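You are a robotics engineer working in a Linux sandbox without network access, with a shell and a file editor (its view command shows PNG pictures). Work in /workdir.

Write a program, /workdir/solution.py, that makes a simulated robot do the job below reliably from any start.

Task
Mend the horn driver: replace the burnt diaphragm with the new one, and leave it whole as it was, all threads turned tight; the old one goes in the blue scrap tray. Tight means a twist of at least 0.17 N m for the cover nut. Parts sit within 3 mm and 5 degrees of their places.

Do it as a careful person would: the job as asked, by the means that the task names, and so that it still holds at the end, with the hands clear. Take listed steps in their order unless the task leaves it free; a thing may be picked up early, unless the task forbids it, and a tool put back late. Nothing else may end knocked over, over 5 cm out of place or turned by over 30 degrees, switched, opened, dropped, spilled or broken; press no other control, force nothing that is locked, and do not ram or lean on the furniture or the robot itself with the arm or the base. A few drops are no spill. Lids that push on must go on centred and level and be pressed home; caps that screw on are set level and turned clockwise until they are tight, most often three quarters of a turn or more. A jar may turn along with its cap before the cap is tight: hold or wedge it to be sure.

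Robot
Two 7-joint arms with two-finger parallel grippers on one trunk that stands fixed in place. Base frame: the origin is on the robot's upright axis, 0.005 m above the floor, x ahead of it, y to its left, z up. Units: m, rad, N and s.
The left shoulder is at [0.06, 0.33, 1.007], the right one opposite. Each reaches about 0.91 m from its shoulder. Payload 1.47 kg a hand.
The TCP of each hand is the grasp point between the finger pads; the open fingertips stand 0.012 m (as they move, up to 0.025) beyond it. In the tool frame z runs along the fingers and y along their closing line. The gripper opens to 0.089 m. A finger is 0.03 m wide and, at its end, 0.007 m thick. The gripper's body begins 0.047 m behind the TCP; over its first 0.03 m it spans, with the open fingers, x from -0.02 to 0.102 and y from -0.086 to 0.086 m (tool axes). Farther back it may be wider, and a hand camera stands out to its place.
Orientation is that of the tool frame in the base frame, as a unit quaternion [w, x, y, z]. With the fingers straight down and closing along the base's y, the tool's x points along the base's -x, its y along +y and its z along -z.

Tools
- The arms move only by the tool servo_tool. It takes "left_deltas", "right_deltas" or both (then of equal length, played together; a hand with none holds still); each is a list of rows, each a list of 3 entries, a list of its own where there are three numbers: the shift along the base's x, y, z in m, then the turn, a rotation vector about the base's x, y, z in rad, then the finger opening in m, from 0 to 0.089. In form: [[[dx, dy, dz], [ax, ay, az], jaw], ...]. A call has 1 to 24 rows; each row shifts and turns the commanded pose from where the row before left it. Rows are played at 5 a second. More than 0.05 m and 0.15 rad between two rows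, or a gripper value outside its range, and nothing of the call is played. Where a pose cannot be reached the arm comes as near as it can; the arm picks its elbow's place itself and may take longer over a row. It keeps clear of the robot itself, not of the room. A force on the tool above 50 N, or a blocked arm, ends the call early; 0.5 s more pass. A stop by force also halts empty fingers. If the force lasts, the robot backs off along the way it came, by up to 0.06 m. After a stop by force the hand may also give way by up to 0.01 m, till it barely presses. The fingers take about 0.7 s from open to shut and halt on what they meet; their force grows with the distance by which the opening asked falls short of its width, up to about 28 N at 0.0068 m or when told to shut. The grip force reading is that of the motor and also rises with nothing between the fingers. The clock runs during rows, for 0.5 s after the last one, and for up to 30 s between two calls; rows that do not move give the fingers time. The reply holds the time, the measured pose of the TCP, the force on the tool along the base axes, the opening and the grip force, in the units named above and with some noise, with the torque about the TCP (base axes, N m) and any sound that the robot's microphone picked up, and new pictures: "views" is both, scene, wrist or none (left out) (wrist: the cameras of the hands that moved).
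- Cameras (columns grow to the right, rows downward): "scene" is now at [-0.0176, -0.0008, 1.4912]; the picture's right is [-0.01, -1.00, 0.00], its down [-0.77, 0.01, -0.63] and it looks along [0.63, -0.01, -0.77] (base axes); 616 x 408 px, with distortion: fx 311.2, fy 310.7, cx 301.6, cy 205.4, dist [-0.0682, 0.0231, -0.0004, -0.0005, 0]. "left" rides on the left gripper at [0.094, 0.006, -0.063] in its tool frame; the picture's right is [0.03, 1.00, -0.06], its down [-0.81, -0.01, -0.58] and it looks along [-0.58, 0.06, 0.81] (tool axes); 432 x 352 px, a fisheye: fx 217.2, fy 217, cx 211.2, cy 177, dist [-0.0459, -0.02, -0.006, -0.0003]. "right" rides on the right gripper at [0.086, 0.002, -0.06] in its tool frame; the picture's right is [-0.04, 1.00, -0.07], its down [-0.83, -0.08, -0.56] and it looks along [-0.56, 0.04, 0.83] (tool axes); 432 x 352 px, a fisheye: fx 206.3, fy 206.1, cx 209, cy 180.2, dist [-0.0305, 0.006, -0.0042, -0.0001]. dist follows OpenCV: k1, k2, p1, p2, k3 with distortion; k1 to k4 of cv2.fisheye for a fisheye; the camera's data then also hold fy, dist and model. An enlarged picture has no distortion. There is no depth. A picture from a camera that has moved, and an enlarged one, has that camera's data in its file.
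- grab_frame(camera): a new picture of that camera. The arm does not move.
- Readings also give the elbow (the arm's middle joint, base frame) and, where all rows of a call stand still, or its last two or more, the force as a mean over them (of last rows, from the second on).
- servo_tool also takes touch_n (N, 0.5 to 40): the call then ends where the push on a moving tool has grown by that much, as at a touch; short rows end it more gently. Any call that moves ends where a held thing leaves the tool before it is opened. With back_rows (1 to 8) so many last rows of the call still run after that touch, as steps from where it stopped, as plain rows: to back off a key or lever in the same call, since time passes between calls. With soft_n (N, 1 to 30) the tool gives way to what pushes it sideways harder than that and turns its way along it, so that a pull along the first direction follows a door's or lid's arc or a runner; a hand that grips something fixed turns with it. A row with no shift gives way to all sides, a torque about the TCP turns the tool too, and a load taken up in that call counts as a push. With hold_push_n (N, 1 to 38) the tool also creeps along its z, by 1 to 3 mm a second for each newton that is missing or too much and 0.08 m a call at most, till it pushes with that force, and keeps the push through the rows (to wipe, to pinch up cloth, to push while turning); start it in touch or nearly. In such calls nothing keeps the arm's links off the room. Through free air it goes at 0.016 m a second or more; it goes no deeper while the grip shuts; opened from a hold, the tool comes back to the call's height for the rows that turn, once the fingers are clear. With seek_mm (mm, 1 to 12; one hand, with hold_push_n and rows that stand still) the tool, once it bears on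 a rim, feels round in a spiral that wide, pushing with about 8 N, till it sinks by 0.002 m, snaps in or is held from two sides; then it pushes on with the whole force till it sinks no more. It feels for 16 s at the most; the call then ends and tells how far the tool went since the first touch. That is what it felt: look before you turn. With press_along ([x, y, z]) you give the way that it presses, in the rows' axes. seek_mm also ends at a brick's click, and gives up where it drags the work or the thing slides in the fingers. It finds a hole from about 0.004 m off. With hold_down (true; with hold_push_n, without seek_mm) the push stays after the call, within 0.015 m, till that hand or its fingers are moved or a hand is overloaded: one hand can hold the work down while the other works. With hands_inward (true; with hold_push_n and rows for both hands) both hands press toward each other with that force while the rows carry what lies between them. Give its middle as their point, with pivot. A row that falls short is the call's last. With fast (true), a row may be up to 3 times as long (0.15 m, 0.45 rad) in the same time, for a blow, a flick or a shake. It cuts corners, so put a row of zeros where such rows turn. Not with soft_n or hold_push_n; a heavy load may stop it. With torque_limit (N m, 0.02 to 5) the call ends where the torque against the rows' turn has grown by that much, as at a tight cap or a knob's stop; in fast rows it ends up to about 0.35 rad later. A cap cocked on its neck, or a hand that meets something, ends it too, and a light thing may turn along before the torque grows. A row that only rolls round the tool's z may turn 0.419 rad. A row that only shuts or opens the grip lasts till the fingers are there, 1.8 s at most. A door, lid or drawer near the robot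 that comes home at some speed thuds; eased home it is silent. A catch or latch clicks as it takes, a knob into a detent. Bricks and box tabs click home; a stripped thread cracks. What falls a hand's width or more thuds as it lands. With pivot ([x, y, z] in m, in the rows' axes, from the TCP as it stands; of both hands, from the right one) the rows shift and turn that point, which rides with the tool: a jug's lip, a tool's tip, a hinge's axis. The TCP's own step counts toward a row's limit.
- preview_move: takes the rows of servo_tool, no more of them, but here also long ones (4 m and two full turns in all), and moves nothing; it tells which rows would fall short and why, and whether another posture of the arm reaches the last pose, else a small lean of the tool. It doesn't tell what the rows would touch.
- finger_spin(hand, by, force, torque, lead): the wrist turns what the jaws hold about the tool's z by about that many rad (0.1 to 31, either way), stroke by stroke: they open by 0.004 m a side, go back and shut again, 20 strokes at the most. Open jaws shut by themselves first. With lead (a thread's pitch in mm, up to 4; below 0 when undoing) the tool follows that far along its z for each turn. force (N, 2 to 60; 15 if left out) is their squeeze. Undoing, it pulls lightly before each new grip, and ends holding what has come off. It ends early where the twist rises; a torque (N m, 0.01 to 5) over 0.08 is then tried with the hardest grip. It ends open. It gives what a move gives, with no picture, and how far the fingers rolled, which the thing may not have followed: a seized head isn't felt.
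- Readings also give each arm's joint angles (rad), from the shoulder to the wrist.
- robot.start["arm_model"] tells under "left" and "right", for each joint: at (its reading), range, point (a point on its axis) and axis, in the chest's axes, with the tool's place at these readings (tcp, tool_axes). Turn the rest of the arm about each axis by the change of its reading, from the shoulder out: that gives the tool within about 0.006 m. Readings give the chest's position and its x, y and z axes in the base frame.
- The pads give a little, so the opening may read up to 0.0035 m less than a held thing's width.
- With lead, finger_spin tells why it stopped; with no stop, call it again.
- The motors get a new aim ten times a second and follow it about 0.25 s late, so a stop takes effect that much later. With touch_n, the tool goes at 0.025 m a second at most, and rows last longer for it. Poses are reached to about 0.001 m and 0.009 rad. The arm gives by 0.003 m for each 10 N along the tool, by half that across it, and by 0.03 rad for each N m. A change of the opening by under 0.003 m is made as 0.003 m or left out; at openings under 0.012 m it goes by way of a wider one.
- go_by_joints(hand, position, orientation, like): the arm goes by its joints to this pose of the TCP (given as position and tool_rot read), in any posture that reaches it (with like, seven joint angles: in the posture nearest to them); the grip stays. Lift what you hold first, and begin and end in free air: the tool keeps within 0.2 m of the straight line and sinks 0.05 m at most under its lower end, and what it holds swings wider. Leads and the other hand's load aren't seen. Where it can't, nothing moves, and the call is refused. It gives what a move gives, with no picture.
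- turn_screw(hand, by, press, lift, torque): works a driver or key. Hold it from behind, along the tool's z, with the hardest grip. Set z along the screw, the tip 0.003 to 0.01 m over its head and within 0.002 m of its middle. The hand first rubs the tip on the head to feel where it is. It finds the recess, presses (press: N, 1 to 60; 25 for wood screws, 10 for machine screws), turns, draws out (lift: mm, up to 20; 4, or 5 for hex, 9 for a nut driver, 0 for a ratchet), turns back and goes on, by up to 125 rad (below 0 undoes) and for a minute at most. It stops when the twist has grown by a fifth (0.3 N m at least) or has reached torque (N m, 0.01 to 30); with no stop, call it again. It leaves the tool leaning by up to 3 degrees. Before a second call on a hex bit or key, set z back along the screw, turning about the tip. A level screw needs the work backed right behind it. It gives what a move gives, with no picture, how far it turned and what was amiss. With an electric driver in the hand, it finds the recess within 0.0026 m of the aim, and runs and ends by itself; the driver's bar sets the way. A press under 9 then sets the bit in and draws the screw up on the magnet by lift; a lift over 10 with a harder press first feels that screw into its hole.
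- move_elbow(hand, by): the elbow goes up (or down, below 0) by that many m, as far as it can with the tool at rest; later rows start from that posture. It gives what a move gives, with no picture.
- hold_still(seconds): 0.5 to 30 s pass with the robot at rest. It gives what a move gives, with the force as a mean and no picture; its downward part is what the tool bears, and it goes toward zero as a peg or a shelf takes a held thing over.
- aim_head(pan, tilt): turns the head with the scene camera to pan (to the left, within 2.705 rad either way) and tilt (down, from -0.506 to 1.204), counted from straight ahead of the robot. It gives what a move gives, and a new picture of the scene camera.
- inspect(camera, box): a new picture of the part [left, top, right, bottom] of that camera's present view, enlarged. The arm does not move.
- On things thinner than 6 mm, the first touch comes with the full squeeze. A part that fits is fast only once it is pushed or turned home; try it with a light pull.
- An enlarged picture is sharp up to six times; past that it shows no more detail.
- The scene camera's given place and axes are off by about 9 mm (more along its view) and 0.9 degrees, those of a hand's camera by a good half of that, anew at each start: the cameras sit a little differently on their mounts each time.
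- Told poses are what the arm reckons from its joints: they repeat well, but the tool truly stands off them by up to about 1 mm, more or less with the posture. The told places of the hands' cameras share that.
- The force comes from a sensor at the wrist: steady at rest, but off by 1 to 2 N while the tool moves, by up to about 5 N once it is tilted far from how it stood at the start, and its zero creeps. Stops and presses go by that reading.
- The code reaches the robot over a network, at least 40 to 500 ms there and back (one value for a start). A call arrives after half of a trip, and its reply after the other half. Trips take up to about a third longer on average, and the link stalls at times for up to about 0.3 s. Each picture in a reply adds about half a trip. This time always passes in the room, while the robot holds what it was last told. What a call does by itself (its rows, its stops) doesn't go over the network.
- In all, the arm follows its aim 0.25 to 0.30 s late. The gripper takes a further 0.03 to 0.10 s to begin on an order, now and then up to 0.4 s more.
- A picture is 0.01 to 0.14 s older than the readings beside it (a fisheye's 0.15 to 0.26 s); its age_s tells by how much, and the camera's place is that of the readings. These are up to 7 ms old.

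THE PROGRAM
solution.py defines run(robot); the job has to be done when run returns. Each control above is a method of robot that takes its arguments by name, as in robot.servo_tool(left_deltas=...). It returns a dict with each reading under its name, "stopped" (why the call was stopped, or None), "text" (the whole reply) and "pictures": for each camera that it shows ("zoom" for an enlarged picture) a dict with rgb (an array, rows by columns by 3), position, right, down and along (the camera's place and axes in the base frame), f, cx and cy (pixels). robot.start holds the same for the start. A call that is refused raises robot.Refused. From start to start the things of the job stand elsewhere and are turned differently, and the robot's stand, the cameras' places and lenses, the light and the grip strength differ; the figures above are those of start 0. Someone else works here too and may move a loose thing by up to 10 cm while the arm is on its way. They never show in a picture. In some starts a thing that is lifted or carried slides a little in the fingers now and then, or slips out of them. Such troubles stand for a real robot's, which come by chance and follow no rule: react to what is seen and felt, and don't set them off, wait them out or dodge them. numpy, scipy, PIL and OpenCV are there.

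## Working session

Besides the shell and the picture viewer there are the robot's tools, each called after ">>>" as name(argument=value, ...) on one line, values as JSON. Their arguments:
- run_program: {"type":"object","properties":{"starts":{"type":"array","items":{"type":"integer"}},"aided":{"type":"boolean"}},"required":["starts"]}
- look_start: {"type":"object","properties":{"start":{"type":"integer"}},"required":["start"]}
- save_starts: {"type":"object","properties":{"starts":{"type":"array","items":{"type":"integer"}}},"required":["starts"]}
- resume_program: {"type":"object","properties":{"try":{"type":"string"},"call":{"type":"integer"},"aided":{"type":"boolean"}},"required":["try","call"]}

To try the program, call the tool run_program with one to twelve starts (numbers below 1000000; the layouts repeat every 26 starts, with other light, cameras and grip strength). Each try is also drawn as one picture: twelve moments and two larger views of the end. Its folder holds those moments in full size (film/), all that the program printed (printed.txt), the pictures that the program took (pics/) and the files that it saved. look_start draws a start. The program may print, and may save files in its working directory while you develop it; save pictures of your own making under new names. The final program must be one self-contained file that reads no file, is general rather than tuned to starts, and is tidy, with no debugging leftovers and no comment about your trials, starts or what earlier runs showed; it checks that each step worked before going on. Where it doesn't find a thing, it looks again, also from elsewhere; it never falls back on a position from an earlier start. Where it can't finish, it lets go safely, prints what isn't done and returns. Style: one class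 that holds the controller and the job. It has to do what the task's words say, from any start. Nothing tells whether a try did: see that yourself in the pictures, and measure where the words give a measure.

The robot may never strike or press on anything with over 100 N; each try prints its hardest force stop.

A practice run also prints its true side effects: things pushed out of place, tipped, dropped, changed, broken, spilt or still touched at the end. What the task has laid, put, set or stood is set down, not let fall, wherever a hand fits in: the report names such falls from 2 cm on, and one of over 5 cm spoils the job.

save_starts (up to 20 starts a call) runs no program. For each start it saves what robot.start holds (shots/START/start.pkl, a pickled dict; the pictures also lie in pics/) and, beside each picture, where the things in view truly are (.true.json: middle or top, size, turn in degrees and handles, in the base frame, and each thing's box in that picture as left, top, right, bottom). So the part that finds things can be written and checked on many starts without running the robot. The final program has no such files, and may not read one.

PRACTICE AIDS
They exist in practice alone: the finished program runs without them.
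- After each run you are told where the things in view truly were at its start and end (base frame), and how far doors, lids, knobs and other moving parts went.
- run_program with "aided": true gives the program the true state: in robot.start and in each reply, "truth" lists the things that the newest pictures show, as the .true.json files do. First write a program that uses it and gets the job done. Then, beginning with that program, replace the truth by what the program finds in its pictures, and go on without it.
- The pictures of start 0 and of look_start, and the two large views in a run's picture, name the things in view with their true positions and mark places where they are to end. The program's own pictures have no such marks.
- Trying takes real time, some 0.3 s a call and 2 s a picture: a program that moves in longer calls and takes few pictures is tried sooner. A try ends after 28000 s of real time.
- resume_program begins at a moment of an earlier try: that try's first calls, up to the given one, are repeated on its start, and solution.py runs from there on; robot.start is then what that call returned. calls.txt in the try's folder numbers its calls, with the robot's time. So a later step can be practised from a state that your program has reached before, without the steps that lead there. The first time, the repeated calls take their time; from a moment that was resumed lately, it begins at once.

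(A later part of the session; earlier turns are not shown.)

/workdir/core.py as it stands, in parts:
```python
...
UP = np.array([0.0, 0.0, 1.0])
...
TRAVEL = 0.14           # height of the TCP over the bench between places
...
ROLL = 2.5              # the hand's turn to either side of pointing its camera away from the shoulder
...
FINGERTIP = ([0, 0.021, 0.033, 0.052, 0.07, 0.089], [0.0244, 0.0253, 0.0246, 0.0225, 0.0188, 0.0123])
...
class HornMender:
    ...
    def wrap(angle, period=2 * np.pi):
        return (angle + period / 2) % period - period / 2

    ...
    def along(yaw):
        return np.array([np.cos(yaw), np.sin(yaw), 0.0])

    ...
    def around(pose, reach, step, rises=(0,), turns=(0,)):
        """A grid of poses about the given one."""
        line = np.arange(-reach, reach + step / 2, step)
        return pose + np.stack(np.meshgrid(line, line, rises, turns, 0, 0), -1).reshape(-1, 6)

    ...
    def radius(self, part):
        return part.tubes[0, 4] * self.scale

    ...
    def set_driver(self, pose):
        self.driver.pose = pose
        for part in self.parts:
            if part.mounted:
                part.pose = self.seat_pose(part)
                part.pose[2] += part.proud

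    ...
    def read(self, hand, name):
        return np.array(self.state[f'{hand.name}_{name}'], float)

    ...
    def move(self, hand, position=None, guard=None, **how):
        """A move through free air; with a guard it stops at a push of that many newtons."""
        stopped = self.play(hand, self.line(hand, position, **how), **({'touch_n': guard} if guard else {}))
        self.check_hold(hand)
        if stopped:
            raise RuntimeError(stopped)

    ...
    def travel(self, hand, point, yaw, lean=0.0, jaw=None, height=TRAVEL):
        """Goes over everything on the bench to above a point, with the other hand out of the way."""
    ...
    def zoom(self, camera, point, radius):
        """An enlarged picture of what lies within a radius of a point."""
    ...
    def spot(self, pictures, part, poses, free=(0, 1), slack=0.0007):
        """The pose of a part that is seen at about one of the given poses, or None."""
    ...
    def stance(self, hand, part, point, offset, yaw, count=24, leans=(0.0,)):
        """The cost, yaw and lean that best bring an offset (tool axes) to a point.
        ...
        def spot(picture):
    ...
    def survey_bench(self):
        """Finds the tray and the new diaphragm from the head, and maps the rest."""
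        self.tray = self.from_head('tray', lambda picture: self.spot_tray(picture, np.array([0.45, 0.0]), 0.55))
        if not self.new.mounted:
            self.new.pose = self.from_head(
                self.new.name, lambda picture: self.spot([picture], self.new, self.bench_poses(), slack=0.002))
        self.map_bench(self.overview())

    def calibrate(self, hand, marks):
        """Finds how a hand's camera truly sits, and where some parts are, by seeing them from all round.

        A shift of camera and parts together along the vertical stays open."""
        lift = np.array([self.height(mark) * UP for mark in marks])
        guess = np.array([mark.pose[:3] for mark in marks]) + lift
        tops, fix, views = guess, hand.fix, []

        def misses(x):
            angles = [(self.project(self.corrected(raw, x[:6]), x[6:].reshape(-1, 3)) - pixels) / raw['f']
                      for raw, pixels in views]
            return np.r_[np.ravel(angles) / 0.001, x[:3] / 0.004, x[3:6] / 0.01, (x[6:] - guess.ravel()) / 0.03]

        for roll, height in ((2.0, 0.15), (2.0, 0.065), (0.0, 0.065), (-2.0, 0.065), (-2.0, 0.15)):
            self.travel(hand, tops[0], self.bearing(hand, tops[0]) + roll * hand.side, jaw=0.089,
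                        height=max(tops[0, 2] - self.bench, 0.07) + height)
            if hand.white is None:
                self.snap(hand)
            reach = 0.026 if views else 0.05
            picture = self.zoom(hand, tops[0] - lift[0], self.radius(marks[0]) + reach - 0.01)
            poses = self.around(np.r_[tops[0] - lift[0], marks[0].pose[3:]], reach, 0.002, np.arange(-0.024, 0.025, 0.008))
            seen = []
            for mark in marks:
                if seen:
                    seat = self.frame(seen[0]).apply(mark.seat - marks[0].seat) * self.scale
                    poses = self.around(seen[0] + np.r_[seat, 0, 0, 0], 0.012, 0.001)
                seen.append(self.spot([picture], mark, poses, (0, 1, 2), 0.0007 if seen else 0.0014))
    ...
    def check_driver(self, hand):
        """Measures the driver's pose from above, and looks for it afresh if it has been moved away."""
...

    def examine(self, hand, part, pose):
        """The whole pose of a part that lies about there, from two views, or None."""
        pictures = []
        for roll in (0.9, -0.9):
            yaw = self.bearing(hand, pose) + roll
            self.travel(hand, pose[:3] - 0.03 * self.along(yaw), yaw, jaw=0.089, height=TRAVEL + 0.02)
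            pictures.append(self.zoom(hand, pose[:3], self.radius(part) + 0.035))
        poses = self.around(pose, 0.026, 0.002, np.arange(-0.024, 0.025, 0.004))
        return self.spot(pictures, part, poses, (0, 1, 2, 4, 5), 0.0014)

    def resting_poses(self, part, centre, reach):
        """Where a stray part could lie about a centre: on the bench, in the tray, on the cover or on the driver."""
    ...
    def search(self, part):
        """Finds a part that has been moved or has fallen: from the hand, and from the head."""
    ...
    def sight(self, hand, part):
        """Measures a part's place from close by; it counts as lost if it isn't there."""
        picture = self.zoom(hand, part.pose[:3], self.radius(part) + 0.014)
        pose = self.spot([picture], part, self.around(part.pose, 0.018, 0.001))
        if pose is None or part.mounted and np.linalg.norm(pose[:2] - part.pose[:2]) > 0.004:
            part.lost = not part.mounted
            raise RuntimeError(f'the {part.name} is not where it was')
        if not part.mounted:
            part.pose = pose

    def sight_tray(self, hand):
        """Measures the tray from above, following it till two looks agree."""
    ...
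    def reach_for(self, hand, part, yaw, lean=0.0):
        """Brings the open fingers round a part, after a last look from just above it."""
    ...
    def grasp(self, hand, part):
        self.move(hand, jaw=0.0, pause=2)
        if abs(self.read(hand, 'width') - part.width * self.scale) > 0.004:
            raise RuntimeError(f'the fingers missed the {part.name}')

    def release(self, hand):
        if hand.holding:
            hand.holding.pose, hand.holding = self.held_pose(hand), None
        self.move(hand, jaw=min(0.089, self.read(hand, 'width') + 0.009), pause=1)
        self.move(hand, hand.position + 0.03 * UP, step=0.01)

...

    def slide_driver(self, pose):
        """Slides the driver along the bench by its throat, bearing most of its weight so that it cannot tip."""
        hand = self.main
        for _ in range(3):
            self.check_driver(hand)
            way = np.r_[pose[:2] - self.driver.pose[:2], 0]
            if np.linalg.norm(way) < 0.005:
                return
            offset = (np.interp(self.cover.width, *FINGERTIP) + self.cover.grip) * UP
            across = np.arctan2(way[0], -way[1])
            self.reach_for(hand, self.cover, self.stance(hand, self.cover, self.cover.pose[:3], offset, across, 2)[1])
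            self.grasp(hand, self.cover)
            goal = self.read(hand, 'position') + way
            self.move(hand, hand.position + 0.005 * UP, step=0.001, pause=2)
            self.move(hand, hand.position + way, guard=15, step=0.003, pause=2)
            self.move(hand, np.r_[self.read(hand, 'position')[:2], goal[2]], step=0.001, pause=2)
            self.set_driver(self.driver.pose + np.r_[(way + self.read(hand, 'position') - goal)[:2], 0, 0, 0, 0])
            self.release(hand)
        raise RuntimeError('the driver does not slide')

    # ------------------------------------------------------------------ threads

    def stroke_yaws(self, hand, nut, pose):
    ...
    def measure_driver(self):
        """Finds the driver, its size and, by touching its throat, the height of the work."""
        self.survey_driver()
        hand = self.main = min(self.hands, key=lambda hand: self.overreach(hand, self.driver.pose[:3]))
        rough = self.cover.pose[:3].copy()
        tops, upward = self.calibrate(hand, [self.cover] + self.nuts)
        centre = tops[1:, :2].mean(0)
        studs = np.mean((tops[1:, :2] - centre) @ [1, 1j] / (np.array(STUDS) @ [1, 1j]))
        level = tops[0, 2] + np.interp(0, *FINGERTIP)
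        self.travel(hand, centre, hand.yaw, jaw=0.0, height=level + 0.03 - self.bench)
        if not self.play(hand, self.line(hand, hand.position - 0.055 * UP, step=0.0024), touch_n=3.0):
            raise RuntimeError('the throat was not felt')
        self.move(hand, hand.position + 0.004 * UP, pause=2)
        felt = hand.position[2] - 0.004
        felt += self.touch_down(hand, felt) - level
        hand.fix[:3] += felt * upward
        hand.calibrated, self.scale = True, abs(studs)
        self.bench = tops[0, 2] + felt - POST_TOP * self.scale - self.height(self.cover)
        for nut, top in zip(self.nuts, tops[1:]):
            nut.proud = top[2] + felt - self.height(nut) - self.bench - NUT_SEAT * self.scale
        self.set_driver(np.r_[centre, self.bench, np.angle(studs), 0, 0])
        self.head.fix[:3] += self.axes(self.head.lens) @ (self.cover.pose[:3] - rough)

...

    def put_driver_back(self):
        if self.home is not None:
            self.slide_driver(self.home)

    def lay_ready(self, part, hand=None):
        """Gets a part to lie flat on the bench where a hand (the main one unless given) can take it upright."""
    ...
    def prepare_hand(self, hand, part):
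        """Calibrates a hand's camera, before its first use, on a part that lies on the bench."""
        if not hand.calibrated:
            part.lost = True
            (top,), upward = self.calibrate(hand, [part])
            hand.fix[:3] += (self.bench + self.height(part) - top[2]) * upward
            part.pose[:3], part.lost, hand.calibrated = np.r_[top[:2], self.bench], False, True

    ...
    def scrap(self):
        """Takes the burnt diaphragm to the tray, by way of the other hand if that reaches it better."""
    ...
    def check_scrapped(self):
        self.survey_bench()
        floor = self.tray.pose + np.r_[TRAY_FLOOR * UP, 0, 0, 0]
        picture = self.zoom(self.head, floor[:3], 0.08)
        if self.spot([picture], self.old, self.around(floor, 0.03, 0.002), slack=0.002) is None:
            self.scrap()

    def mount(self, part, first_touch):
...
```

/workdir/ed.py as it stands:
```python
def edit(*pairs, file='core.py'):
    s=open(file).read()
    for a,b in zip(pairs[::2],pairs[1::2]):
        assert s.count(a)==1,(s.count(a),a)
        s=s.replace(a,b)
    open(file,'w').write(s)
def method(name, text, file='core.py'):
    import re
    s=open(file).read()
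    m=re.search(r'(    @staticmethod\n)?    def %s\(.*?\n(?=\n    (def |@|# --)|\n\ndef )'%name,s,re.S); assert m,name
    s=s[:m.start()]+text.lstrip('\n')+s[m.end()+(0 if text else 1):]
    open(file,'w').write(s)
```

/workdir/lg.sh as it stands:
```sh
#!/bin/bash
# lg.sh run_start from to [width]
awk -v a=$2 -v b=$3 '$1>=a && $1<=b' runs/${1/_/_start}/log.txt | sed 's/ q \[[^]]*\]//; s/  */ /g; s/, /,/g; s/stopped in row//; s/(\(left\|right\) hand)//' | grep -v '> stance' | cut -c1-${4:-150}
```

```bash
cd /workdir && cp core.py core_bak16.py && cat > p6.py <<'EOF'
from ed import *
method('slide_driver', '''
    def slide_driver(self, pose):
        """Slides the driver along the bench by its throat, bearing most of its weight so that it cannot tip."""
        hand = self.main
        self.check_driver(hand)
        way, turn = np.r_[pose[:2] - self.driver.pose[:2], 0], pose[3] - self.driver.pose[3]
        offset = (np.interp(self.cover.width, *FINGERTIP) + self.cover.grip) * UP
        yaw = self.stance(hand, self.cover, self.cover.pose[:3], offset, np.arctan2(way[0], -way[1]), 2)[1]
        self.reach_for(hand, self.cover, yaw)
        self.grasp(hand, self.cover)
        goal = self.read(hand, 'position') + way
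        self.move(hand, hand.position + 0.005 * UP, step=0.001, pause=2)
        for _ in range(3):
            shortfall = (goal - self.read(hand, 'position')) * [1, 1, 0]
            self.move(hand, hand.position + shortfall, yaw=yaw + turn, guard=28, step=0.003, pause=2)
        self.move(hand, np.r_[self.read(hand, 'position')[:2], goal[2]], step=0.001, pause=2)
        self.set_driver(pose)
        self.release(hand)
        self.check_driver(hand)
        if np.linalg.norm(pose[:2] - self.driver.pose[:2]) > 0.006:
            raise RuntimeError('the driver did not slide all the way')
''')
method('put_driver_back', '''
    def put_driver_back(self):
        if self.home is not None and np.linalg.norm(self.home[:2] - self.driver.pose[:2]) > 0.006:
            self.slide_driver(self.home)
''')
edit('def calibrate(self, hand, marks):', 'def calibrate(self, hand, marks, doubt):',
'''        A shift of camera and parts together along the vertical stays open."""''',
'''        doubt tells how far off the parts' known places may be.
        A shift of camera and parts together along the vertical stays open."""''',
'(x[6:] - guess.ravel()) / 0.03]', '(x[6:] - guess.ravel()) / doubt]',
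'reach = 0.026 if views else 0.05', 'reach = 0.036 if views else 0.05',
'self.calibrate(hand, [self.cover] + self.nuts)', 'self.calibrate(hand, [self.cover] + self.nuts, 0.03)',
'self.calibrate(hand, [part])', 'self.calibrate(hand, [part], 0.004)')
method('examine', '''
    def examine(self, hand, part, pose):
        """The whole pose of a part that lies about there, or None; the two views are from the driver's far side."""
        pictures, bearing, away = [], self.bearing(hand, pose), pose[:2] - self.driver.pose[:2]
        side = bearing + np.clip(self.wrap(np.arctan2(away[1], away[0]) - bearing), 0.9 - ROLL, ROLL - 0.9)
        for yaw in (side + 0.9, side - 0.9):
            self.travel(hand, pose[:3] + 0.02 * self.along(yaw), yaw, jaw=0.089, height=TRAVEL + 0.01)
            pictures.append(self.zoom(hand, pose[:3], self.radius(part) + 0.035))
        poses = self.around(pose, 0.026, 0.002, np.arange(-0.024, 0.025, 0.004))
        return self.spot(pictures, part, poses, (0, 1, 2, 4, 5), 0.0014)
''')
edit('''        if not part.mounted:
            self.survey_bench()
            self.search(part)
''', '''        if not part.mounted:
            self.search(part)
            self.survey_bench()
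''',
'''slack=0.002) is None:
            self.scrap()''', '''slack=0.002) is None:
            self.old.lost = True
            self.scrap()''')
EOF
python3 p6.py && grep -n "examine\|search" runs/016_start*/log.txt | cut -c1-170 | head -30
```

```text
runs/016_start11/log.txt:685: 456  937.3  > search burnt diaphragm
runs/016_start11/log.txt:687: 459  945.1   fit#87 search burnt diaphragm (0, 1, 2) [ 0.6289 -0.0902  0.7761 -1.2341  0.      0.    ] score 0.68 err [ 0.9 -0.2  8.1] tilt 
runs/016_start11/log.txt:688: 459  945.1   > examine left burnt diaphragm [ 0.6289 -0.0902  0.7761 -1.2341  0.      0.    ]
runs/016_start11/log.txt:691: 463  952.3    fit#88 examine burnt diaphragm (0, 1, 2, 4, 5) [ 0.6278 -0.0902  0.7699 -1.2341 -0.0574  0.1084] score 0.60 err [-0.2 -0.2  1.
runs/016_start11/log.txt:692: 463  952.3   < examine [ 0.6278 -0.0902  0.7699 -1.2341 -0.0574  0.1084]
runs/016_start4/log.txt:306: 189  473.2  > search burnt diaphragm
runs/016_start4/log.txt:308: 192  481.2   fit#47 search burnt diaphragm (0, 1, 2) [ 0.5705 -0.1503  0.7718 -0.213   0.      0.    ] score 0.66 err [ 0.5 -0.3  2.8] tilt 0
runs/016_start4/log.txt:309: 192  481.2   > examine left burnt diaphragm [ 0.5705 -0.1503  0.7718 -0.213   0.      0.    ]
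runs/016_start4/log.txt:312: 196  489.3    fit#48 examine burnt diaphragm (0, 1, 2, 4, 5) [ 0.5704 -0.1503  0.7699 -0.213  -0.0205  0.1167] score 0.53 err [ 0.4 -0.3  0.9
runs/016_start4/log.txt:313: 196  489.3   < examine [ 0.5704 -0.1503  0.7699 -0.213  -0.0205  0.1167]
runs/016_start4/log.txt:369: 232  564.7  > search burnt diaphragm
runs/016_start4/log.txt:371: 235  572.3   fit#56 search burnt diaphragm (0, 1, 2) [ 0.6265 -0.0198  0.7735  1.096   0.      0.    ] score 0.71 err [ 2.5 -0.8  4.5] tilt 0
runs/016_start4/log.txt:372: 235  572.3   > examine left burnt diaphragm [ 0.6265 -0.0198  0.7735  1.096   0.      0.    ]
runs/016_start4/log.txt:375: 239  580.5    fit#57 examine burnt diaphragm (0, 1, 2, 4, 5) [ 0.6243 -0.019   0.7698  1.096   0.0371  0.149 ] score 0.63 err [ 0.3 -0.   0.8
runs/016_start4/log.txt:376: 239  580.5   < examine [ 0.6243 -0.019   0.7698  1.096   0.0371  0.149 ]
runs/016_start4/log.txt:405: 254  607.0  > search burnt diaphragm
runs/016_start4/log.txt:407: 257  615.4   fit#60 search burnt diaphragm (0, 1, 2) [ 0.6262 -0.0197  0.7725  1.096   0.      0.    ] score 0.72 err [ 2.2 -0.7  3.5] tilt 0
runs/016_start4/log.txt:408: 257  615.4   > examine left burnt diaphragm [ 0.6262 -0.0197  0.7725  1.096   0.      0.    ]
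runs/016_start4/log.txt:411: 261  623.5    fit#61 examine burnt diaphragm (0, 1, 2, 4, 5) [ 0.6247 -0.0193  0.7699  1.096  -0.0013 -0.0102] score 0.60 err [ 0.7 -0.3  0.9
runs/016_start4/log.txt:412: 261  623.5   < examine [ 0.6247 -0.0193  0.7699  1.096  -0.0013 -0.0102]
runs/016_start4/log.txt:438: 281  662.0  > search burnt diaphragm
runs/016_start4/log.txt:440: 284  669.6   fit#67 search burnt diaphragm (0, 1, 2) [ 0.6267 -0.0198  0.774   1.096   0.      0.    ] score 0.76 err [ 2.7 -0.8  5. ] tilt 0
runs/016_start4/log.txt:441: 284  669.6   > examine left burnt diaphragm [ 0.6267 -0.0198  0.774   1.096   0.      0.    ]
runs/016_start4/log.txt:444: 288  677.7    fit#68 examine burnt diaphragm (0, 1, 2, 4, 5) [ 0.6244 -0.0196  0.7701  1.096  -0.0331  0.0796] score 0.60 err [ 0.4 -0.6  1.1
runs/016_start4/log.txt:445: 288  677.7   < examine [ 0.6244 -0.0196  0.7701  1.096  -0.0331  0.0796]
runs/016_start4/log.txt:471: 308  714.5  > search burnt diaphragm
runs/016_start4/log.txt:473: 311  722.1   fit#74 search burnt diaphragm (0, 1, 2) [ 0.6264 -0.0201  0.7735  1.096   0.      0.    ] score 0.76 err [ 2.4 -1.1  4.5] tilt 0
runs/016_start4/log.txt:474: 311  722.1   > examine left burnt diaphragm [ 0.6264 -0.0201  0.7735  1.096   0.      0.    ]
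runs/016_start4/log.txt:477: 315  730.2    fit#75 examine burnt diaphragm (0, 1, 2, 4, 5) [ 0.6245 -0.0195  0.7701  1.096  -0.0655  0.1051] score 0.55 err [ 0.5 -0.5  1.1
runs/016_start4/log.txt:478: 315  730.2   < examine [ 0.6245 -0.0195  0.7701  1.096  -0.0655  0.1051]
```

```bash
cd /workdir && cat core.py dev.py > solution.py && python3 -c "import solution"
```

```text
(no output)
```

>>> run_program(starts=[1,2,4,5,6,7,8,9,10], aided=true)

```text
start 1: the program ran to its end; ended at 1110 s after 467 calls; force stops 0; side effects: none; picture: runs/017_start1/film.png
truly, at the start (base frame, m): horn driver magnet middle [0.718, 0.341, 0.791], turned -91.0 degrees; new diaphragm middle [0.756, 0.23, 0.76], turned 172.0 degrees; throat cover middle [0.717, 0.341, 0.825], turned -91.0 degrees; cover nut middle [0.77, 0.341, 0.827], turned -91.0 degrees; cover nut middle [0.692, 0.387, 0.827], turned -91.0 degrees; cover nut middle [0.691, 0.297, 0.827], turned 77.0 degrees; blue scrap tray top [0.78, 0.077, 0.757], turned -84.0 degrees
truly, at the end (base frame, m): horn driver magnet middle [0.703, 0.342, 0.791], turned -91.0 degrees; new diaphragm middle [0.704, 0.342, 0.804], turned -124.0 degrees; spacer ring middle [0.703, 0.342, 0.809], turned -89.0 degrees; throat cover middle [0.704, 0.341, 0.825], turned -91.0 degrees; cover nut middle [0.756, 0.341, 0.827], turned 85.0 degrees; cover nut middle [0.647, 0.411, 0.762], turned 53.0 degrees; cover nut middle [0.681, 0.07, 0.761], turned 163.0 degrees; burnt diaphragm middle [0.78, 0.075, 0.764], turned -85.0 degrees; blue scrap tray top [0.78, 0.077, 0.757], turned -84.0 degrees
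truly, parts that move: supply volts knob turns from -135 (shut) to 135 (open) degrees: -135 at the start, -135 to -135 on the way, -135 at the end; supply power switch turns from -11 (shut) to 11 (open) degrees: -11 at the start, -11 to -11 on the way, -11 at the end
 369  908.2   SETBACK lower_onto_seat RuntimeError('the nut 2 slipped out of the fingers')
 409  994.9   SETBACK pick RuntimeError('the nut 2 slipped out of the fingers')
 434 1044.8   SETBACK pick RuntimeError("stopped in row 1 (left hand): the force on the tool changed by as much as was asked; the commanded pose now l
 435 1046.7   SETBACK make_safe RuntimeError('the nut 2 slipped out of the fingers')
 462 1098.9   SETBACK pick RuntimeError("stopped in row 1 (left hand): the force on the tool changed by as much as was asked; the commanded pose now l
 463 1100.8   SETBACK make_safe RuntimeError('the nut 2 slipped out of the fingers')
Not done: tighten nut 2, tighten nut 3, put the driver back in its place, see that the burnt diaphragm is still in the tray

start 2: the program ran to its end; ended at 217 s after 109 calls; force stops 0; side effects: none; picture: runs/017_start2/film.png
truly, at the start (base frame, m): horn driver magnet middle [0.648, 0.218, 0.792], turned -121.0 degrees; new diaphragm middle [0.598, 0.066, 0.762], turned 151.0 degrees; throat cover middle [0.647, 0.218, 0.825], turned -121.0 degrees; cover nut middle [0.691, 0.191, 0.827], turned -121.0 degrees; cover nut middle [0.649, 0.268, 0.827], turned -121.0 degrees; cover nut middle [0.603, 0.193, 0.827], turned -121.0 degrees; blue scrap tray top [0.661, -0.077, 0.759], turned -64.0 degrees; blue scrap tray middle [0.661, -0.077, 0.765], turned -64.0 degrees; spirit bottle cap middle [0.83, 0.457, 0.885], turned -68.0 degrees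; steel dish middle [0.748, 0.332, 0.772], turned -108.0 degrees; brown capacitor middle [0.774, -0.037, 0.771], turned -111.0 degrees; cleaning spirit bottle middle [0.83, 0.457, 0.822], turned -68.0 degrees; supply power switch middle [0.845, 0.365, 0.816], turned to -11.0 degrees (shut -11.0, open 11.0); black capacitor middle [0.797, -0.101, 0.768], turned -27.0 degrees; green capacitor middle [0.807, -0.054, 0.765], turned -83.0 degrees; supply volts knob middle [0.853, 0.3, 0.813], turned to -135.0 degrees (shut -135.0, open 135.0)
truly, at the end (base frame, m): horn driver magnet middle [0.648, 0.218, 0.792], turned -121.0 degrees; new diaphragm middle [0.598, 0.066, 0.762], turned 151.0 degrees; throat cover middle [0.647, 0.218, 0.825], turned -121.0 degrees; cover nut middle [0.691, 0.191, 0.827], turned -121.0 degrees; cover nut middle [0.649, 0.268, 0.827], turned -121.0 degrees; cover nut middle [0.603, 0.193, 0.827], turned -121.0 degrees; burnt diaphragm middle [0.648, 0.218, 0.805], turned -121.0 degrees; blue scrap tray top [0.661, -0.077, 0.759], turned -64.0 degrees
truly, parts that move: supply power switch turns from -11 (shut) to 11 (open) degrees: -11 at the start, -11 to -11 on the way, -11 at the end; supply volts knob turns from -135 (shut) to 135 (open) degrees: -135 at the start, -135 to -135 on the way, -135 at the end; test fan turns from 0 (shut) to 360 (open) degrees: 0 at the start, 0 to 0 on the way, 0 at the end
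  20   36.0   SETBACK calibrate RuntimeError('the views of the cover do not agree')
  37   71.2   SETBACK calibrate RuntimeError('the views of the cover do not agree')
  54  105.1   SETBACK calibrate RuntimeError('the views of the cover do not agree')
  71  139.2   SETBACK calibrate RuntimeError('the views of the cover do not agree')
  88  173.6   SETBACK calibrate RuntimeError('the views of the cover do not agree')
 105  207.4   SETBACK calibrate RuntimeError('the views of the cover do not agree')
Not done: find the driver, find the tray and the new diaphragm, bring the driver within reach, take off nut 1, take off nut 2, take off nut 3, take off cover, take off spacer ring, scrap the burnt dia

start 4: the program ran to its end; ended at 1028 s after 438 calls; force stops 0; side effects: none; picture: runs/017_start4/film.png
truly, at the start (base frame, m): horn driver magnet middle [0.652, 0.103, 0.809], turned -103.0 degrees; new diaphragm middle [0.58, 0.021, 0.777], turned -4.0 degrees; throat cover middle [0.652, 0.104, 0.844], turned -103.0 degrees; cover nut middle [0.704, 0.092, 0.847], turned 139.0 degrees; cover nut middle [0.636, 0.155, 0.847], turned 138.0 degrees; cover nut middle [0.615, 0.064, 0.846], turned -103.0 degrees; blue scrap tray top [0.718, -0.094, 0.773], turned -98.0 degrees
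truly, at the end (base frame, m): horn driver magnet middle [0.652, 0.104, 0.809], turned -103.0 degrees; new diaphragm middle [0.652, 0.104, 0.823], turned -92.0 degrees; throat cover middle [0.652, 0.104, 0.844], turned -104.0 degrees; cover nut middle [0.704, 0.092, 0.846], turned 45.0 degrees; cover nut middle [0.636, 0.155, 0.846], turned 68.0 degrees; cover nut middle [0.615, 0.065, 0.846], turned 58.0 degrees; burnt diaphragm middle [0.719, -0.094, 0.781], turned 121.0 degrees; blue scrap tray top [0.718, -0.094, 0.773], turned -98.0 degrees
truly, parts that move: supply volts knob turns from -135 (shut) to 135 (open) degrees: -135 at the start, -135 to -135 on the way, -135 at the end; supply power switch turns from -11 (shut) to 11 (open) degrees: -11 at the start, -11 to -11 on the way, -11 at the end
The horn driver is mended.

start 5: the program ran to its end; ended at 1301 s after 578 calls; force stops 0; side effects: none; picture: runs/017_start5/film.png
truly, at the start (base frame, m): horn driver magnet middle [0.659, 0.04, 0.798], turned -78.0 degrees; new diaphragm middle [0.645, -0.096, 0.767], turned 175.0 degrees; throat cover middle [0.659, 0.04, 0.832], turned -78.0 degrees; cover nut middle [0.709, 0.051, 0.834], turned 94.0 degrees; cover nut middle [0.625, 0.078, 0.835], turned 158.0 degrees; cover nut middle [0.643, -0.009, 0.833], turned 19.0 degrees; blue scrap tray top [0.61, -0.234, 0.764], turned -82.0 degrees; blue scrap tray middle [0.61, -0.234, 0.771], turned -82.0 degrees; green capacitor middle [0.702, -0.235, 0.77], turned -45.0 degrees; brown capacitor middle [0.758, -0.189, 0.776], turned -88.0 degrees; black capacitor middle [0.742, -0.294, 0.773], turned -132.0 degrees
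truly, at the end (base frame, m): horn driver magnet middle [0.659, 0.04, 0.798], turned -70.0 degrees; new diaphragm middle [0.659, 0.04, 0.811], turned 107.0 degrees; throat cover middle [0.66, 0.041, 0.832], turned -71.0 degrees; cover nut middle [0.708, 0.058, 0.833], turned -1.0 degrees; cover nut middle [0.62, 0.074, 0.833], turned 118.0 degrees; cover nut middle [0.65, -0.01, 0.833], turned -12.0 degrees; burnt diaphragm middle [0.609, -0.233, 0.771], turned -54.0 degrees; blue scrap tray top [0.61, -0.234, 0.764], turned -82.0 degrees; black key fob middle [0.565, -0.809, 0.764], turned -135.0 degrees; black motorbike key middle [0.445, -0.872, 0.763], turned -165.0 degrees
truly, parts that move: supply volts knob turns from -135 (shut) to 135 (open) degrees: -135 at the start, -135 to -135 on the way, -135 at the end; supply power switch turns from -11 (shut) to 11 (open) degrees: -11 at the start, -11 to -11 on the way, -11 at the end; red iron switch turns from -11 (shut) to 11 (open) degrees: -11 at the start, -11 to -11 on the way, -11 at the end
 205  509.1   SETBACK pick RuntimeError('the burnt diaphragm is not where it was')
 277  661.2   SETBACK lower_onto_seat RuntimeError('the new diaphragm hangs askew in the fingers')
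The horn driver is mended.

start 6: the program ran to its end; ended at 243 s after 108 calls; force stops 0; side effects: none; picture: runs/017_start6/film.png
truly, at the start (base frame, m): horn driver magnet middle [0.657, 0.377, 0.793], turned -88.0 degrees; new diaphragm middle [0.63, 0.176, 0.762], turned -56.0 degrees; throat cover middle [0.657, 0.377, 0.826], turned -88.0 degrees; cover nut middle [0.708, 0.379, 0.828], turned 56.0 degrees; cover nut middle [0.63, 0.42, 0.827], turned -88.0 degrees; cover nut middle [0.633, 0.332, 0.828], turned 115.0 degrees; blue scrap tray top [0.756, 0.069, 0.759], turned -93.0 degrees
truly, at the end (base frame, m): horn driver magnet middle [0.657, 0.377, 0.793], turned -88.0 degrees; new diaphragm middle [0.63, 0.176, 0.762], turned -56.0 degrees; throat cover middle [0.657, 0.377, 0.826], turned -88.0 degrees; cover nut middle [0.708, 0.379, 0.828], turned 56.0 degrees; cover nut middle [0.63, 0.42, 0.827], turned -88.0 degrees; cover nut middle [0.633, 0.332, 0.828], turned 115.0 degrees; burnt diaphragm middle [0.657, 0.377, 0.805], turned -88.0 degrees; blue scrap tray top [0.756, 0.069, 0.759], turned -93.0 degrees
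truly, parts that move: supply volts knob turns from -135 (shut) to 135 (open) degrees: -135 at the start, -135 to -135 on the way, -135 at the end; supply power switch turns from -11 (shut) to 11 (open) degrees: -11 at the start, -11 to -11 on the way, -11 at the end; test fan turns from 0 (shut) to 360 (open) degrees: 0 at the start, 0 to 0 on the way, 0 at the end
  19   39.7   SETBACK calibrate RuntimeError('the views of the cover do not agree')
  36   79.1   SETBACK calibrate RuntimeError('the views of the cover do not agree')
  53  116.7   SETBACK calibrate RuntimeError('the views of the cover do not agree')
  70  154.1   SETBACK calibrate RuntimeError('the views of the cover do not agree')
  87  194.6   SETBACK calibrate RuntimeError('the views of the cover do not agree')
 104  232.1   SETBACK calibrate RuntimeError('the views of the cover do not agree')
Not done: find the driver, find the tray and the new diaphragm, bring the driver within reach, take off nut 1, take off nut 2, take off nut 3, take off cover, take off spacer ring, scrap the burnt dia

start 7: the program ran to its end; ended at 1115 s after 476 calls; force stops 0; side effects: none; picture: runs/017_start7/film.png
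truly, at the start (base frame, m): horn driver magnet middle [0.673, 0.178, 0.791], turned -140.0 degrees; new diaphragm middle [0.614, -0.095, 0.759], turned -84.0 degrees; throat cover middle [0.673, 0.179, 0.825], turned -140.0 degrees; cover nut middle [0.707, 0.138, 0.827], turned -110.0 degrees; cover nut middle [0.691, 0.227, 0.826], turned -140.0 degrees; cover nut middle [0.622, 0.169, 0.827], turned 167.0 degrees; blue scrap tray top [0.747, 0.019, 0.756], turned 108.0 degrees
truly, at the end (base frame, m): horn driver magnet middle [0.674, 0.179, 0.791], turned -140.0 degrees; new diaphragm middle [0.674, 0.178, 0.804], turned -110.0 degrees; spacer ring middle [0.674, 0.178, 0.809], turned -110.0 degrees; throat cover middle [0.674, 0.178, 0.825], turned -141.0 degrees; cover nut middle [0.707, 0.138, 0.826], turned -54.0 degrees; cover nut middle [0.692, 0.228, 0.826], turned 75.0 degrees; cover nut middle [0.622, 0.17, 0.826], turned 64.0 degrees; burnt diaphragm middle [0.744, 0.019, 0.763], turned -88.0 degrees; blue scrap tray top [0.747, 0.019, 0.756], turned 108.0 degrees
truly, parts that move: supply volts knob turns from -135 (shut) to 135 (open) degrees: -135 at the start, -135 to -135 on the way, -135 at the end; supply power switch turns from -11 (shut) to 11 (open) degrees: -11 at the start, -11 to -11 on the way, -11 at the end
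  19   41.0   SETBACK calibrate RuntimeError('the views of the cover do not agree')
  36   77.8   SETBACK calibrate RuntimeError('the views of the cover do not agree')
  53  114.5   SETBACK calibrate RuntimeError('the views of the cover do not agree')
The horn driver is mended.

start 8: the program ran to its end; ended at 195 s after 84 calls; force stops 0; side effects: none; picture: runs/017_start8/film.png
truly, at the start (base frame, m): horn driver magnet middle [0.694, 0.128, 0.8], turned -36.0 degrees; new diaphragm middle [0.621, -0.083, 0.768], turned -44.0 degrees; throat cover middle [0.694, 0.128, 0.834], turned -36.0 degrees; cover nut middle [0.724, 0.171, 0.836], turned 66.0 degrees; cover nut middle [0.642, 0.134, 0.836], turned -36.0 degrees; cover nut middle [0.716, 0.081, 0.836], turned 57.0 degrees; blue scrap tray top [0.74, -0.114, 0.765], turned -89.0 degrees; steel dish middle [0.796, 0.367, 0.78], turned -49.0 degrees; blue scrap tray middle [0.74, -0.114, 0.772], turned -89.0 degrees; spirit bottle cap middle [0.856, 0.515, 0.891], turned -61.0 degrees
truly, at the end (base frame, m): horn driver magnet middle [0.694, 0.128, 0.8], turned -36.0 degrees; new diaphragm middle [0.621, -0.083, 0.768], turned -44.0 degrees; throat cover middle [0.694, 0.128, 0.834], turned -36.0 degrees; cover nut middle [0.724, 0.171, 0.836], turned 66.0 degrees; cover nut middle [0.642, 0.134, 0.836], turned -36.0 degrees; cover nut middle [0.716, 0.081, 0.836], turned 57.0 degrees; burnt diaphragm middle [0.694, 0.128, 0.813], turned -36.0 degrees; blue scrap tray top [0.74, -0.114, 0.765], turned -89.0 degrees
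truly, parts that move: supply volts knob turns from -135 (shut) to 135 (open) degrees: -135 at the start, -135 to -135 on the way, -135 at the end; supply power switch turns from -11 (shut) to 11 (open) degrees: -11 at the start, -11 to -11 on the way, -11 at the end
  19   43.4   SETBACK calibrate RuntimeError('the views of the cover do not agree')
  28   65.3   SETBACK calibrate RuntimeError('the nut 2 is not where it was seen')
  45  105.1   SETBACK calibrate RuntimeError('the views of the cover do not agree')
  62  145.6   SETBACK calibrate RuntimeError('the views of the cover do not agree')
  71  166.0   SETBACK calibrate RuntimeError('the nut 2 is not where it was seen')
  80  185.2   SETBACK calibrate RuntimeError('the nut 2 is not where it was seen')
Not done: find the driver, find the tray and the new diaphragm, bring the driver within reach, take off nut 1, take off nut 2, take off nut 3, take off cover, take off spacer ring, scrap the burnt dia

start 9: the program ran to its end; ended at 882 s after 406 calls; force stops 0; side effects: none; picture: runs/017_start9/film.png
truly, at the start (base frame, m): horn driver magnet middle [0.675, 0.228, 0.804], turned -49.0 degrees; new diaphragm middle [0.621, 0.011, 0.773], turned 100.0 degrees; throat cover middle [0.674, 0.228, 0.837], turned -49.0 degrees; cover nut middle [0.713, 0.262, 0.839], turned -170.0 degrees; cover nut middle [0.626, 0.244, 0.839], turned -141.0 degrees; cover nut middle [0.685, 0.177, 0.84], turned -55.0 degrees; blue scrap tray top [0.672, -0.151, 0.77], turned -87.0 degrees; blue scrap tray middle [0.672, -0.151, 0.777], turned -87.0 degrees; green capacitor middle [0.771, -0.13, 0.775], turned -102.0 degrees; insulating tape middle [0.813, 0.026, 0.775], turned -51.0 degrees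; brown capacitor middle [0.84, -0.07, 0.781], turned -123.0 degrees; black capacitor middle [0.833, -0.132, 0.778], turned -117.0 degrees
truly, at the end (base frame, m): horn driver magnet middle [0.674, 0.227, 0.804], turned -48.0 degrees; new diaphragm middle [0.674, 0.227, 0.817], turned 180.0 degrees; spacer ring middle [0.674, 0.227, 0.821], turned -48.0 degrees; throat cover middle [0.674, 0.227, 0.837], turned -48.0 degrees; cover nut middle [0.712, 0.262, 0.839], turned -8.0 degrees; cover nut middle [0.625, 0.243, 0.839], turned -12.0 degrees; cover nut middle [0.685, 0.177, 0.839], turned 62.0 degrees; burnt diaphragm middle [0.668, -0.151, 0.777], turned -102.0 degrees; blue scrap tray top [0.672, -0.151, 0.77], turned -87.0 degrees; black motorbike key middle [0.556, -0.782, 0.769], turned -161.0 degrees
truly, parts that move: supply volts knob turns from -135 (shut) to 135 (open) degrees: -135 at the start, -135 to -135 on the way, -135 at the end; supply power switch turns from -11 (shut) to 11 (open) degrees: -11 at the start, -11 to -11 on the way, -11 at the end
The horn driver is mended.

start 10: the program ran to its end; ended at 1095 s after 539 calls; force stops 0; side effects: none; picture: runs/017_start10/film.png
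truly, at the start (base frame, m): horn driver magnet middle [0.711, 0.058, 0.792], turned -96.0 degrees; new diaphragm middle [0.627, -0.153, 0.761], turned -9.0 degrees; throat cover middle [0.711, 0.058, 0.826], turned -96.0 degrees; cover nut middle [0.763, 0.052, 0.828], turned -4.0 degrees; cover nut middle [0.69, 0.105, 0.828], turned -35.0 degrees; cover nut middle [0.68, 0.016, 0.827], turned -96.0 degrees; blue scrap tray top [0.59, -0.293, 0.757], turned -66.0 degrees; blue scrap tray middle [0.59, -0.293, 0.764], turned -66.0 degrees; brown capacitor middle [0.722, -0.284, 0.769], turned -111.0 degrees
truly, at the end (base frame, m): horn driver magnet middle [0.712, 0.058, 0.792], turned -99.0 degrees; new diaphragm middle [0.712, 0.057, 0.805], turned -19.0 degrees; throat cover middle [0.713, 0.057, 0.826], turned -99.0 degrees; cover nut middle [0.764, 0.05, 0.827], turned 17.0 degrees; cover nut middle [0.694, 0.106, 0.827], turned -166.0 degrees; cover nut middle [0.68, 0.017, 0.827], turned 31.0 degrees; burnt diaphragm middle [0.591, -0.291, 0.764], turned -135.0 degrees; blue scrap tray top [0.59, -0.293, 0.757], turned -66.0 degrees
truly, parts that move: supply power switch turns from -11 (shut) to 11 (open) degrees: -11 at the start, -11 to -11 on the way, -11 at the end; supply volts knob turns from -135 (shut) to 135 (open) degrees: -135 at the start, -135 to -135 on the way, -135 at the end
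 278  600.2   SETBACK pick RuntimeError('the spacer ring is not where it was')
The horn driver is mended.
```

```bash
cd /workdir; ./lg.sh 017_2 3 21 150 | grep -v "\. l"; ./lg.sh 017_6 3 20 150 | grep -v "\. l"; ./lg.sh 017_8 3 28 150 | grep -v "\. l"
```

```text
 6 11.0 fit#1 from_head magnet (0,1) [0.6385 0.2256 0.76 0. 0. 0. ] score 0.72 err [-9.5 7.6 5. ] tilt 0
 7 11.0 fit#2 from_head magnet (0,1,3) [ 0.635 0.2242 0.76 -0.5332 0. 0. ] score 0.45 err [-13. 6.2 5. ] tilt 0
 7 11.0 > calibrate left 0.03
 11 17.6 fit#3 calibrate cover (0,1,2) [ 0.6474 0.2163 0.8015 -0.5332 0. 0. ] score 0.71 err [ 0.4 -1.7 -11.5] tilt 0
 11 17.6 fit#4 calibrate nut 1 (0,1,2) [ 0.6919 0.1882 0.8057 -0.5332 0. 0. ] score 0.85 err [ 0.9 -2.8 -13.3] tilt 0
 11 17.6 fit#5 calibrate nut 2 (0,1,2) [ 0.6492 0.2677 0.8068 -0.5332 0. 0. ] score 0.90 err [ 0.2 -0.3 -12.2] tilt 0
 11 17.6 fit#6 calibrate nut 3 (0,1,2) [ 0.6015 0.1849 0.7806 -0.5332 0. 0. ] score 0.54 err [ -1.5 -8.1 -38.4] tilt 0
 13 21.0 fit#7 calibrate cover (0,1,2) [ 0.6466 0.2163 0.8037 -0.5332 0. 0. ] score 0.69 err [-0.4 -1.7 -9.3] tilt 0
 13 21.0 fit#8 calibrate nut 1 (0,1,2) [ 0.6913 0.1876 0.8081 -0.5332 0. 0. ] score 0.89 err [ 0.3 -3.4 -10.9] tilt 0
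 13 21.0 fit#9 calibrate nut 2 (0,1,2) [ 0.6483 0.2677 0.8095 -0.5332 0. 0. ] score 0.89 err [-0.7 -0.3 -9.5] tilt 0
 13 21.0 fit#10 calibrate nut 3 (0,1,2) [ 0.6011 0.1914 0.8091 -0.5332 0. 0. ] score 0.88 err [-1.9 -1.6 -9.9] tilt 0
 15 26.4 fit#11 calibrate cover (0,1,2) [ 0.6467 0.2189 0.8043 -0.5332 0. 0. ] score 0.69 err [-0.3 0.9 -8.7] tilt 0
 15 26.4 fit#12 calibrate nut 1 (0,1,2) [ 0.6904 0.1916 0.8097 -0.5332 0. 0. ] score 0.88 err [-0.6 0.6 -9.3] tilt 0
 15 26.4 fit#13 calibrate nut 2 (0,1,2) [ 0.648 0.2709 0.8092 -0.5332 0. 0. ] score 0.80 err [-1. 2.9 -9.8] tilt 0
 15 26.4 fit#14 calibrate nut 3 (0,1,2) [ 0.6003 0.1946 0.8094 -0.5332 0. 0. ] score 0.86 err [-2.7 1.6 -9.6] tilt 0
 18 33.0 fit#15 calibrate cover (0,1,2) [ 0.6489 0.218 0.8046 -0.5332 0. 0. ] score 0.71 err [ 1.9 -0. -8.4] tilt 0
 18 33.0 fit#16 calibrate nut 1 (0,1,2) [ 0.693 0.1907 0.8098 -0.5332 0. 0. ] score 0.91 err [ 2. -0.3 -9.2] tilt 0
 18 33.0 fit#17 calibrate nut 2 (0,1,2) [ 0.651 0.2705 0.8096 -0.5332 0. 0. ] score 0.83 err [ 2. 2.5 -9.4] tilt 0
 18 33.0 fit#18 calibrate nut 3 (0,1,2) [ 0.6034 0.194 0.8093 -0.5332 0. 0. ] score 0.80 err [ 0.4 1. -9.7] tilt 0
 20 36.0 fit#19 calibrate cover (0,1,2) [ 0.6485 0.2184 0.8021 -0.5332 0. 0. ] score 0.73 err [ 1.5 0.4 -10.9] tilt 0
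 20 36.0 fit#20 calibrate nut 1 (0,1,2) [ 0.693 0.1914 0.806 -0.5332 0. 0. ] score 0.86 err [ 2. 0.4 -13. ] tilt 0
 20 36.0 fit#21 calibrate nut 2 (0,1,2) [ 0.6506 0.2709 0.8062 -0.5332 0. 0. ] score 0.79 err [ 1.6 2.9 -12.8] tilt 0
 20 36.0 fit#22 calibrate nut 3 (0,1,2) [ 0.603 0.1943 0.8068 -0.5332 0. 0. ] score 0.91 err [ 0. 1.3 -12.2] tilt 0
 20 36.0 SETBACK calibrate RuntimeError('the views of the cover do not agree')
 20 36.0 > make_safe
 6 11.5 fit#1 from_head magnet (0,1) [0.6682 0.3627 0.76 0. 0. 0. ] score 0.76 err [ 11.2 -14.3 5. ] tilt 0
 7 11.5 fit#2 from_head magnet (0,1,3) [0.6659 0.3605 0.76 0.0387 0. 0. ] score 0.57 err [ 8.9 -16.5 5. ] tilt 0
 7 11.5 > calibrate left 0.03
 11 19.4 fit#3 calibrate cover (0,1,2) [0.6578 0.3765 0.8123 0.0387 0. 0. ] score 0.79 err [ 0.8 -0.5 -0.7] tilt 0
 11 19.4 fit#4 calibrate nut 1 (0,1,2) [0.7094 0.3785 0.8186 0.0387 0. 0. ] score 0.87 err [ 1.4 -0.5 -0.4] tilt 0
 11 19.4 fit#5 calibrate nut 2 (0,1,2) [0.6302 0.4201 0.8181 0.0387 0. 0. ] score 0.96 err [ 0.2 0.1 -0.9] tilt 0
 11 19.4 fit#6 calibrate nut 3 (0,1,2) [0.6348 0.3257 0.7944 0.0387 0. 0. ] score 0.57 err [ 1.8 -6.3 -25.6] tilt 0
 13 23.7 fit#7 calibrate cover (0,1,2) [0.6575 0.3755 0.8129 0.0387 0. 0. ] score 0.69 err [ 0.5 -1.5 -0.1] tilt 0
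 13 23.7 fit#8 calibrate nut 1 (0,1,2) [0.7096 0.377 0.8188 0.0387 0. 0. ] score 0.90 err [ 1.6 -2. -0.2] tilt 0
 13 23.7 fit#9 calibrate nut 2 (0,1,2) [0.6299 0.4191 0.8193 0.0387 0. 0. ] score 0.88 err [-0.1 -0.9 0.3] tilt 0
 13 23.7 fit#10 calibrate nut 3 (0,1,2) [0.6337 0.3288 0.8179 0.0387 0. 0. ] score 0.91 err [ 0.7 -3.2 -2.1] tilt 0
 15 29.8 fit#11 calibrate cover (0,1,2) [0.6553 0.3783 0.8127 0.0387 0. 0. ] score 0.70 err [-1.7 1.3 -0.3] tilt 0
 15 29.8 fit#12 calibrate nut 1 (0,1,2) [0.7071 0.3804 0.8197 0.0387 0. 0. ] score 0.84 err [-0.9 1.4 0.7] tilt 0
 15 29.8 fit#13 calibrate nut 2 (0,1,2) [0.6279 0.4219 0.8182 0.0387 0. 0. ] score 0.83 err [-2.1 1.9 -0.8] tilt 0
 15 29.8 fit#14 calibrate nut 3 (0,1,2) [0.632 0.3329 0.82 0.0387 0. 0. ] score 0.88 err [-1. 0.9 -0. ] tilt 0
 17 36.0 fit#15 calibrate cover (0,1,2) [0.659 0.3793 0.8126 0.0387 0. 0. ] score 0.69 err [ 2. 2.3 -0.4] tilt 0
 17 36.0 fit#16 calibrate nut 1 (0,1,2) [0.7109 0.3815 0.8183 0.0387 0. 0. ] score 0.90 err [ 2.9 2.5 -0.7] tilt 0
 17 36.0 fit#17 calibrate nut 2 (0,1,2) [0.6314 0.4224 0.8192 0.0387 0. 0. ] score 0.87 err [1.4 2.4 0.2] tilt 0
 17 36.0 fit#18 calibrate nut 3 (0,1,2) [0.6351 0.3336 0.8195 0.0387 0. 0. ] score 0.82 err [ 2.1 1.6 -0.5] tilt 0
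 19 39.7 fit#19 calibrate cover (0,1,2) [0.6582 0.3791 0.8119 0.0387 0. 0. ] score 0.72 err [ 1.2 2.1 -1.1] tilt 0
 19 39.7 fit#20 calibrate nut 1 (0,1,2) [0.7103 0.3816 0.8163 0.0387 0. 0. ] score 0.87 err [ 2.3 2.6 -2.7] tilt 0
 19 39.7 fit#21 calibrate nut 2 (0,1,2) [0.6306 0.4222 0.8185 0.0387 0. 0. ] score 0.80 err [ 0.6 2.2 -0.5] tilt 0
 19 39.7 fit#22 calibrate nut 3 (0,1,2) [0.6342 0.333 0.8197 0.0387 0. 0. ] score 0.92 err [ 1.2 1. -0.3] tilt 0
 19 39.7 SETBACK calibrate RuntimeError('the views of the cover do not agree')
 19 39.7 > make_safe
 6 13.9 fit#1 from_head magnet (0,1) [0.6754 0.1434 0.76 0. 0. 0. ] score 0.78 err [-18.6 15.4 -1. ] tilt 0
 7 13.9 fit#2 from_head magnet (0,1,3) [0.6758 0.1424 0.76 0.9405 0. 0. ] score 0.68 err [-18.2 14.4 -1. ] tilt 0
 7 13.9 > calibrate left 0.03
 11 22.6 fit#3 calibrate cover (0,1,2) [0.6908 0.1324 0.8258 0.9405 0. 0. ] score 0.72 err [-3.2 4.4 3.8] tilt 0
 11 22.6 fit#4 calibrate nut 1 (0,1,2) [0.7211 0.1742 0.8305 0.9405 0. 0. ] score 0.89 err [-2.9 3.2 2.5] tilt 0
 11 22.6 fit#5 calibrate nut 2 (0,1,2) [0.6404 0.1455 0.833 0.9405 0. 0. ] score 0.58 err [-1.6 11.5 5. ] tilt 0
 11 22.6 fit#6 calibrate nut 3 (0,1,2) [0.7129 0.0844 0.8302 0.9405 0. 0. ] score 0.85 err [-3.1 3.4 2.2] tilt 0
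 13 27.1 fit#7 calibrate cover (0,1,2) [0.6913 0.1322 0.8246 0.9405 0. 0. ] score 0.70 err [-2.7 4.2 2.6] tilt 0
 13 27.1 fit#8 calibrate nut 1 (0,1,2) [0.7211 0.1743 0.831 0.9405 0. 0. ] score 0.89 err [-2.9 3.3 3. ] tilt 0
 13 27.1 fit#9 calibrate nut 2 (0,1,2) [0.6399 0.1367 0.8305 0.9405 0. 0. ] score 0.88 err [-2.1 2.7 2.5] tilt 0
 13 27.1 fit#10 calibrate nut 3 (0,1,2) [0.7136 0.083 0.8171 0.9405 0. 0. ] score 0.45 err [ -2.4 2. -10.9] tilt 0
 15 33.4 fit#11 calibrate cover (0,1,2) [0.6986 0.129 0.8243 0.9405 0. 0. ] score 0.70 err [4.6 1. 2.3] tilt 0
 15 33.4 fit#12 calibrate nut 1 (0,1,2) [0.7285 0.1709 0.8307 0.9405 0. 0. ] score 0.80 err [ 4.5 -0.1 2.7] tilt 0
 15 33.4 fit#13 calibrate nut 2 (0,1,2) [0.6479 0.1335 0.8309 0.9405 0. 0. ] score 0.79 err [ 5.9 -0.5 2.9] tilt 0
 15 33.4 fit#14 calibrate nut 3 (0,1,2) [0.7202 0.082 0.8305 0.9405 0. 0. ] score 0.87 err [4.2 1. 2.5] tilt 0
 17 39.6 fit#15 calibrate cover (0,1,2) [0.6926 0.1241 0.8246 0.9405 0. 0. ] score 0.72 err [-1.4 -3.9 2.6] tilt 0
 17 39.6 fit#16 calibrate nut 1 (0,1,2) [0.7225 0.1663 0.8304 0.9405 0. 0. ] score 0.86 err [-1.5 -4.7 2.4] tilt 0
 17 39.6 fit#17 calibrate nut 2 (0,1,2) [0.6412 0.1289 0.8304 0.9405 0. 0. ] score 0.75 err [-0.8 -5.1 2.4] tilt 0
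 17 39.6 fit#18 calibrate nut 3 (0,1,2) [0.7139 0.077 0.8315 0.9405 0. 0. ] score 0.91 err [-2.1 -4. 3.5] tilt 0
 19 43.4 fit#19 calibrate cover (0,1,2) [0.6927 0.1236 0.826 0.9405 0. 0. ] score 0.73 err [-1.3 -4.4 4. ] tilt 0
 19 43.4 fit#20 calibrate nut 1 (0,1,2) [0.723 0.1664 0.8305 0.9405 0. 0. ] score 0.90 err [-1. -4.6 2.5] tilt 0
 19 43.4 fit#21 calibrate nut 2 (0,1,2) [0.6412 0.1279 0.8329 0.9405 0. 0. ] score 0.85 err [-0.8 -6.1 4.9] tilt 0
 19 43.4 fit#22 calibrate nut 3 (0,1,2) [0.7141 0.0766 0.8325 0.9405 0. 0. ] score 0.87 err [-1.9 -4.4 4.5] tilt 0
 19 43.4 SETBACK calibrate RuntimeError('the views of the cover do not agree')
 19 43.4 > make_safe
 24 56.1 fit#23 from_head magnet (0,1) [0.6754 0.1434 0.76 0. 0. 0. ] score 0.78 err [-18.6 15.4 -1. ] tilt 0
 25 56.1 fit#24 from_head magnet (0,1,3) [0.6759 0.1424 0.76 0.9408 0. 0. ] score 0.68 err [-18.1 14.4 -1. ] tilt 0
 25 56.1 > calibrate left 0.03
 28 65.3 fit#25 calibrate cover (0,1,2) [0.6909 0.1323 0.8258 0.9408 0. 0. ] score 0.71 err [-3.1 4.3 3.8] tilt 0
 28 65.3 fit#26 calibrate nut 1 (0,1,2) [0.7211 0.1742 0.831 0.9408 0. 0. ] score 0.89 err [-2.9 3.2 3. ] tilt 0
 28 65.3 SETBACK calibrate RuntimeError('the nut 2 is not where it was seen')
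 28 65.3 > make_safe
```

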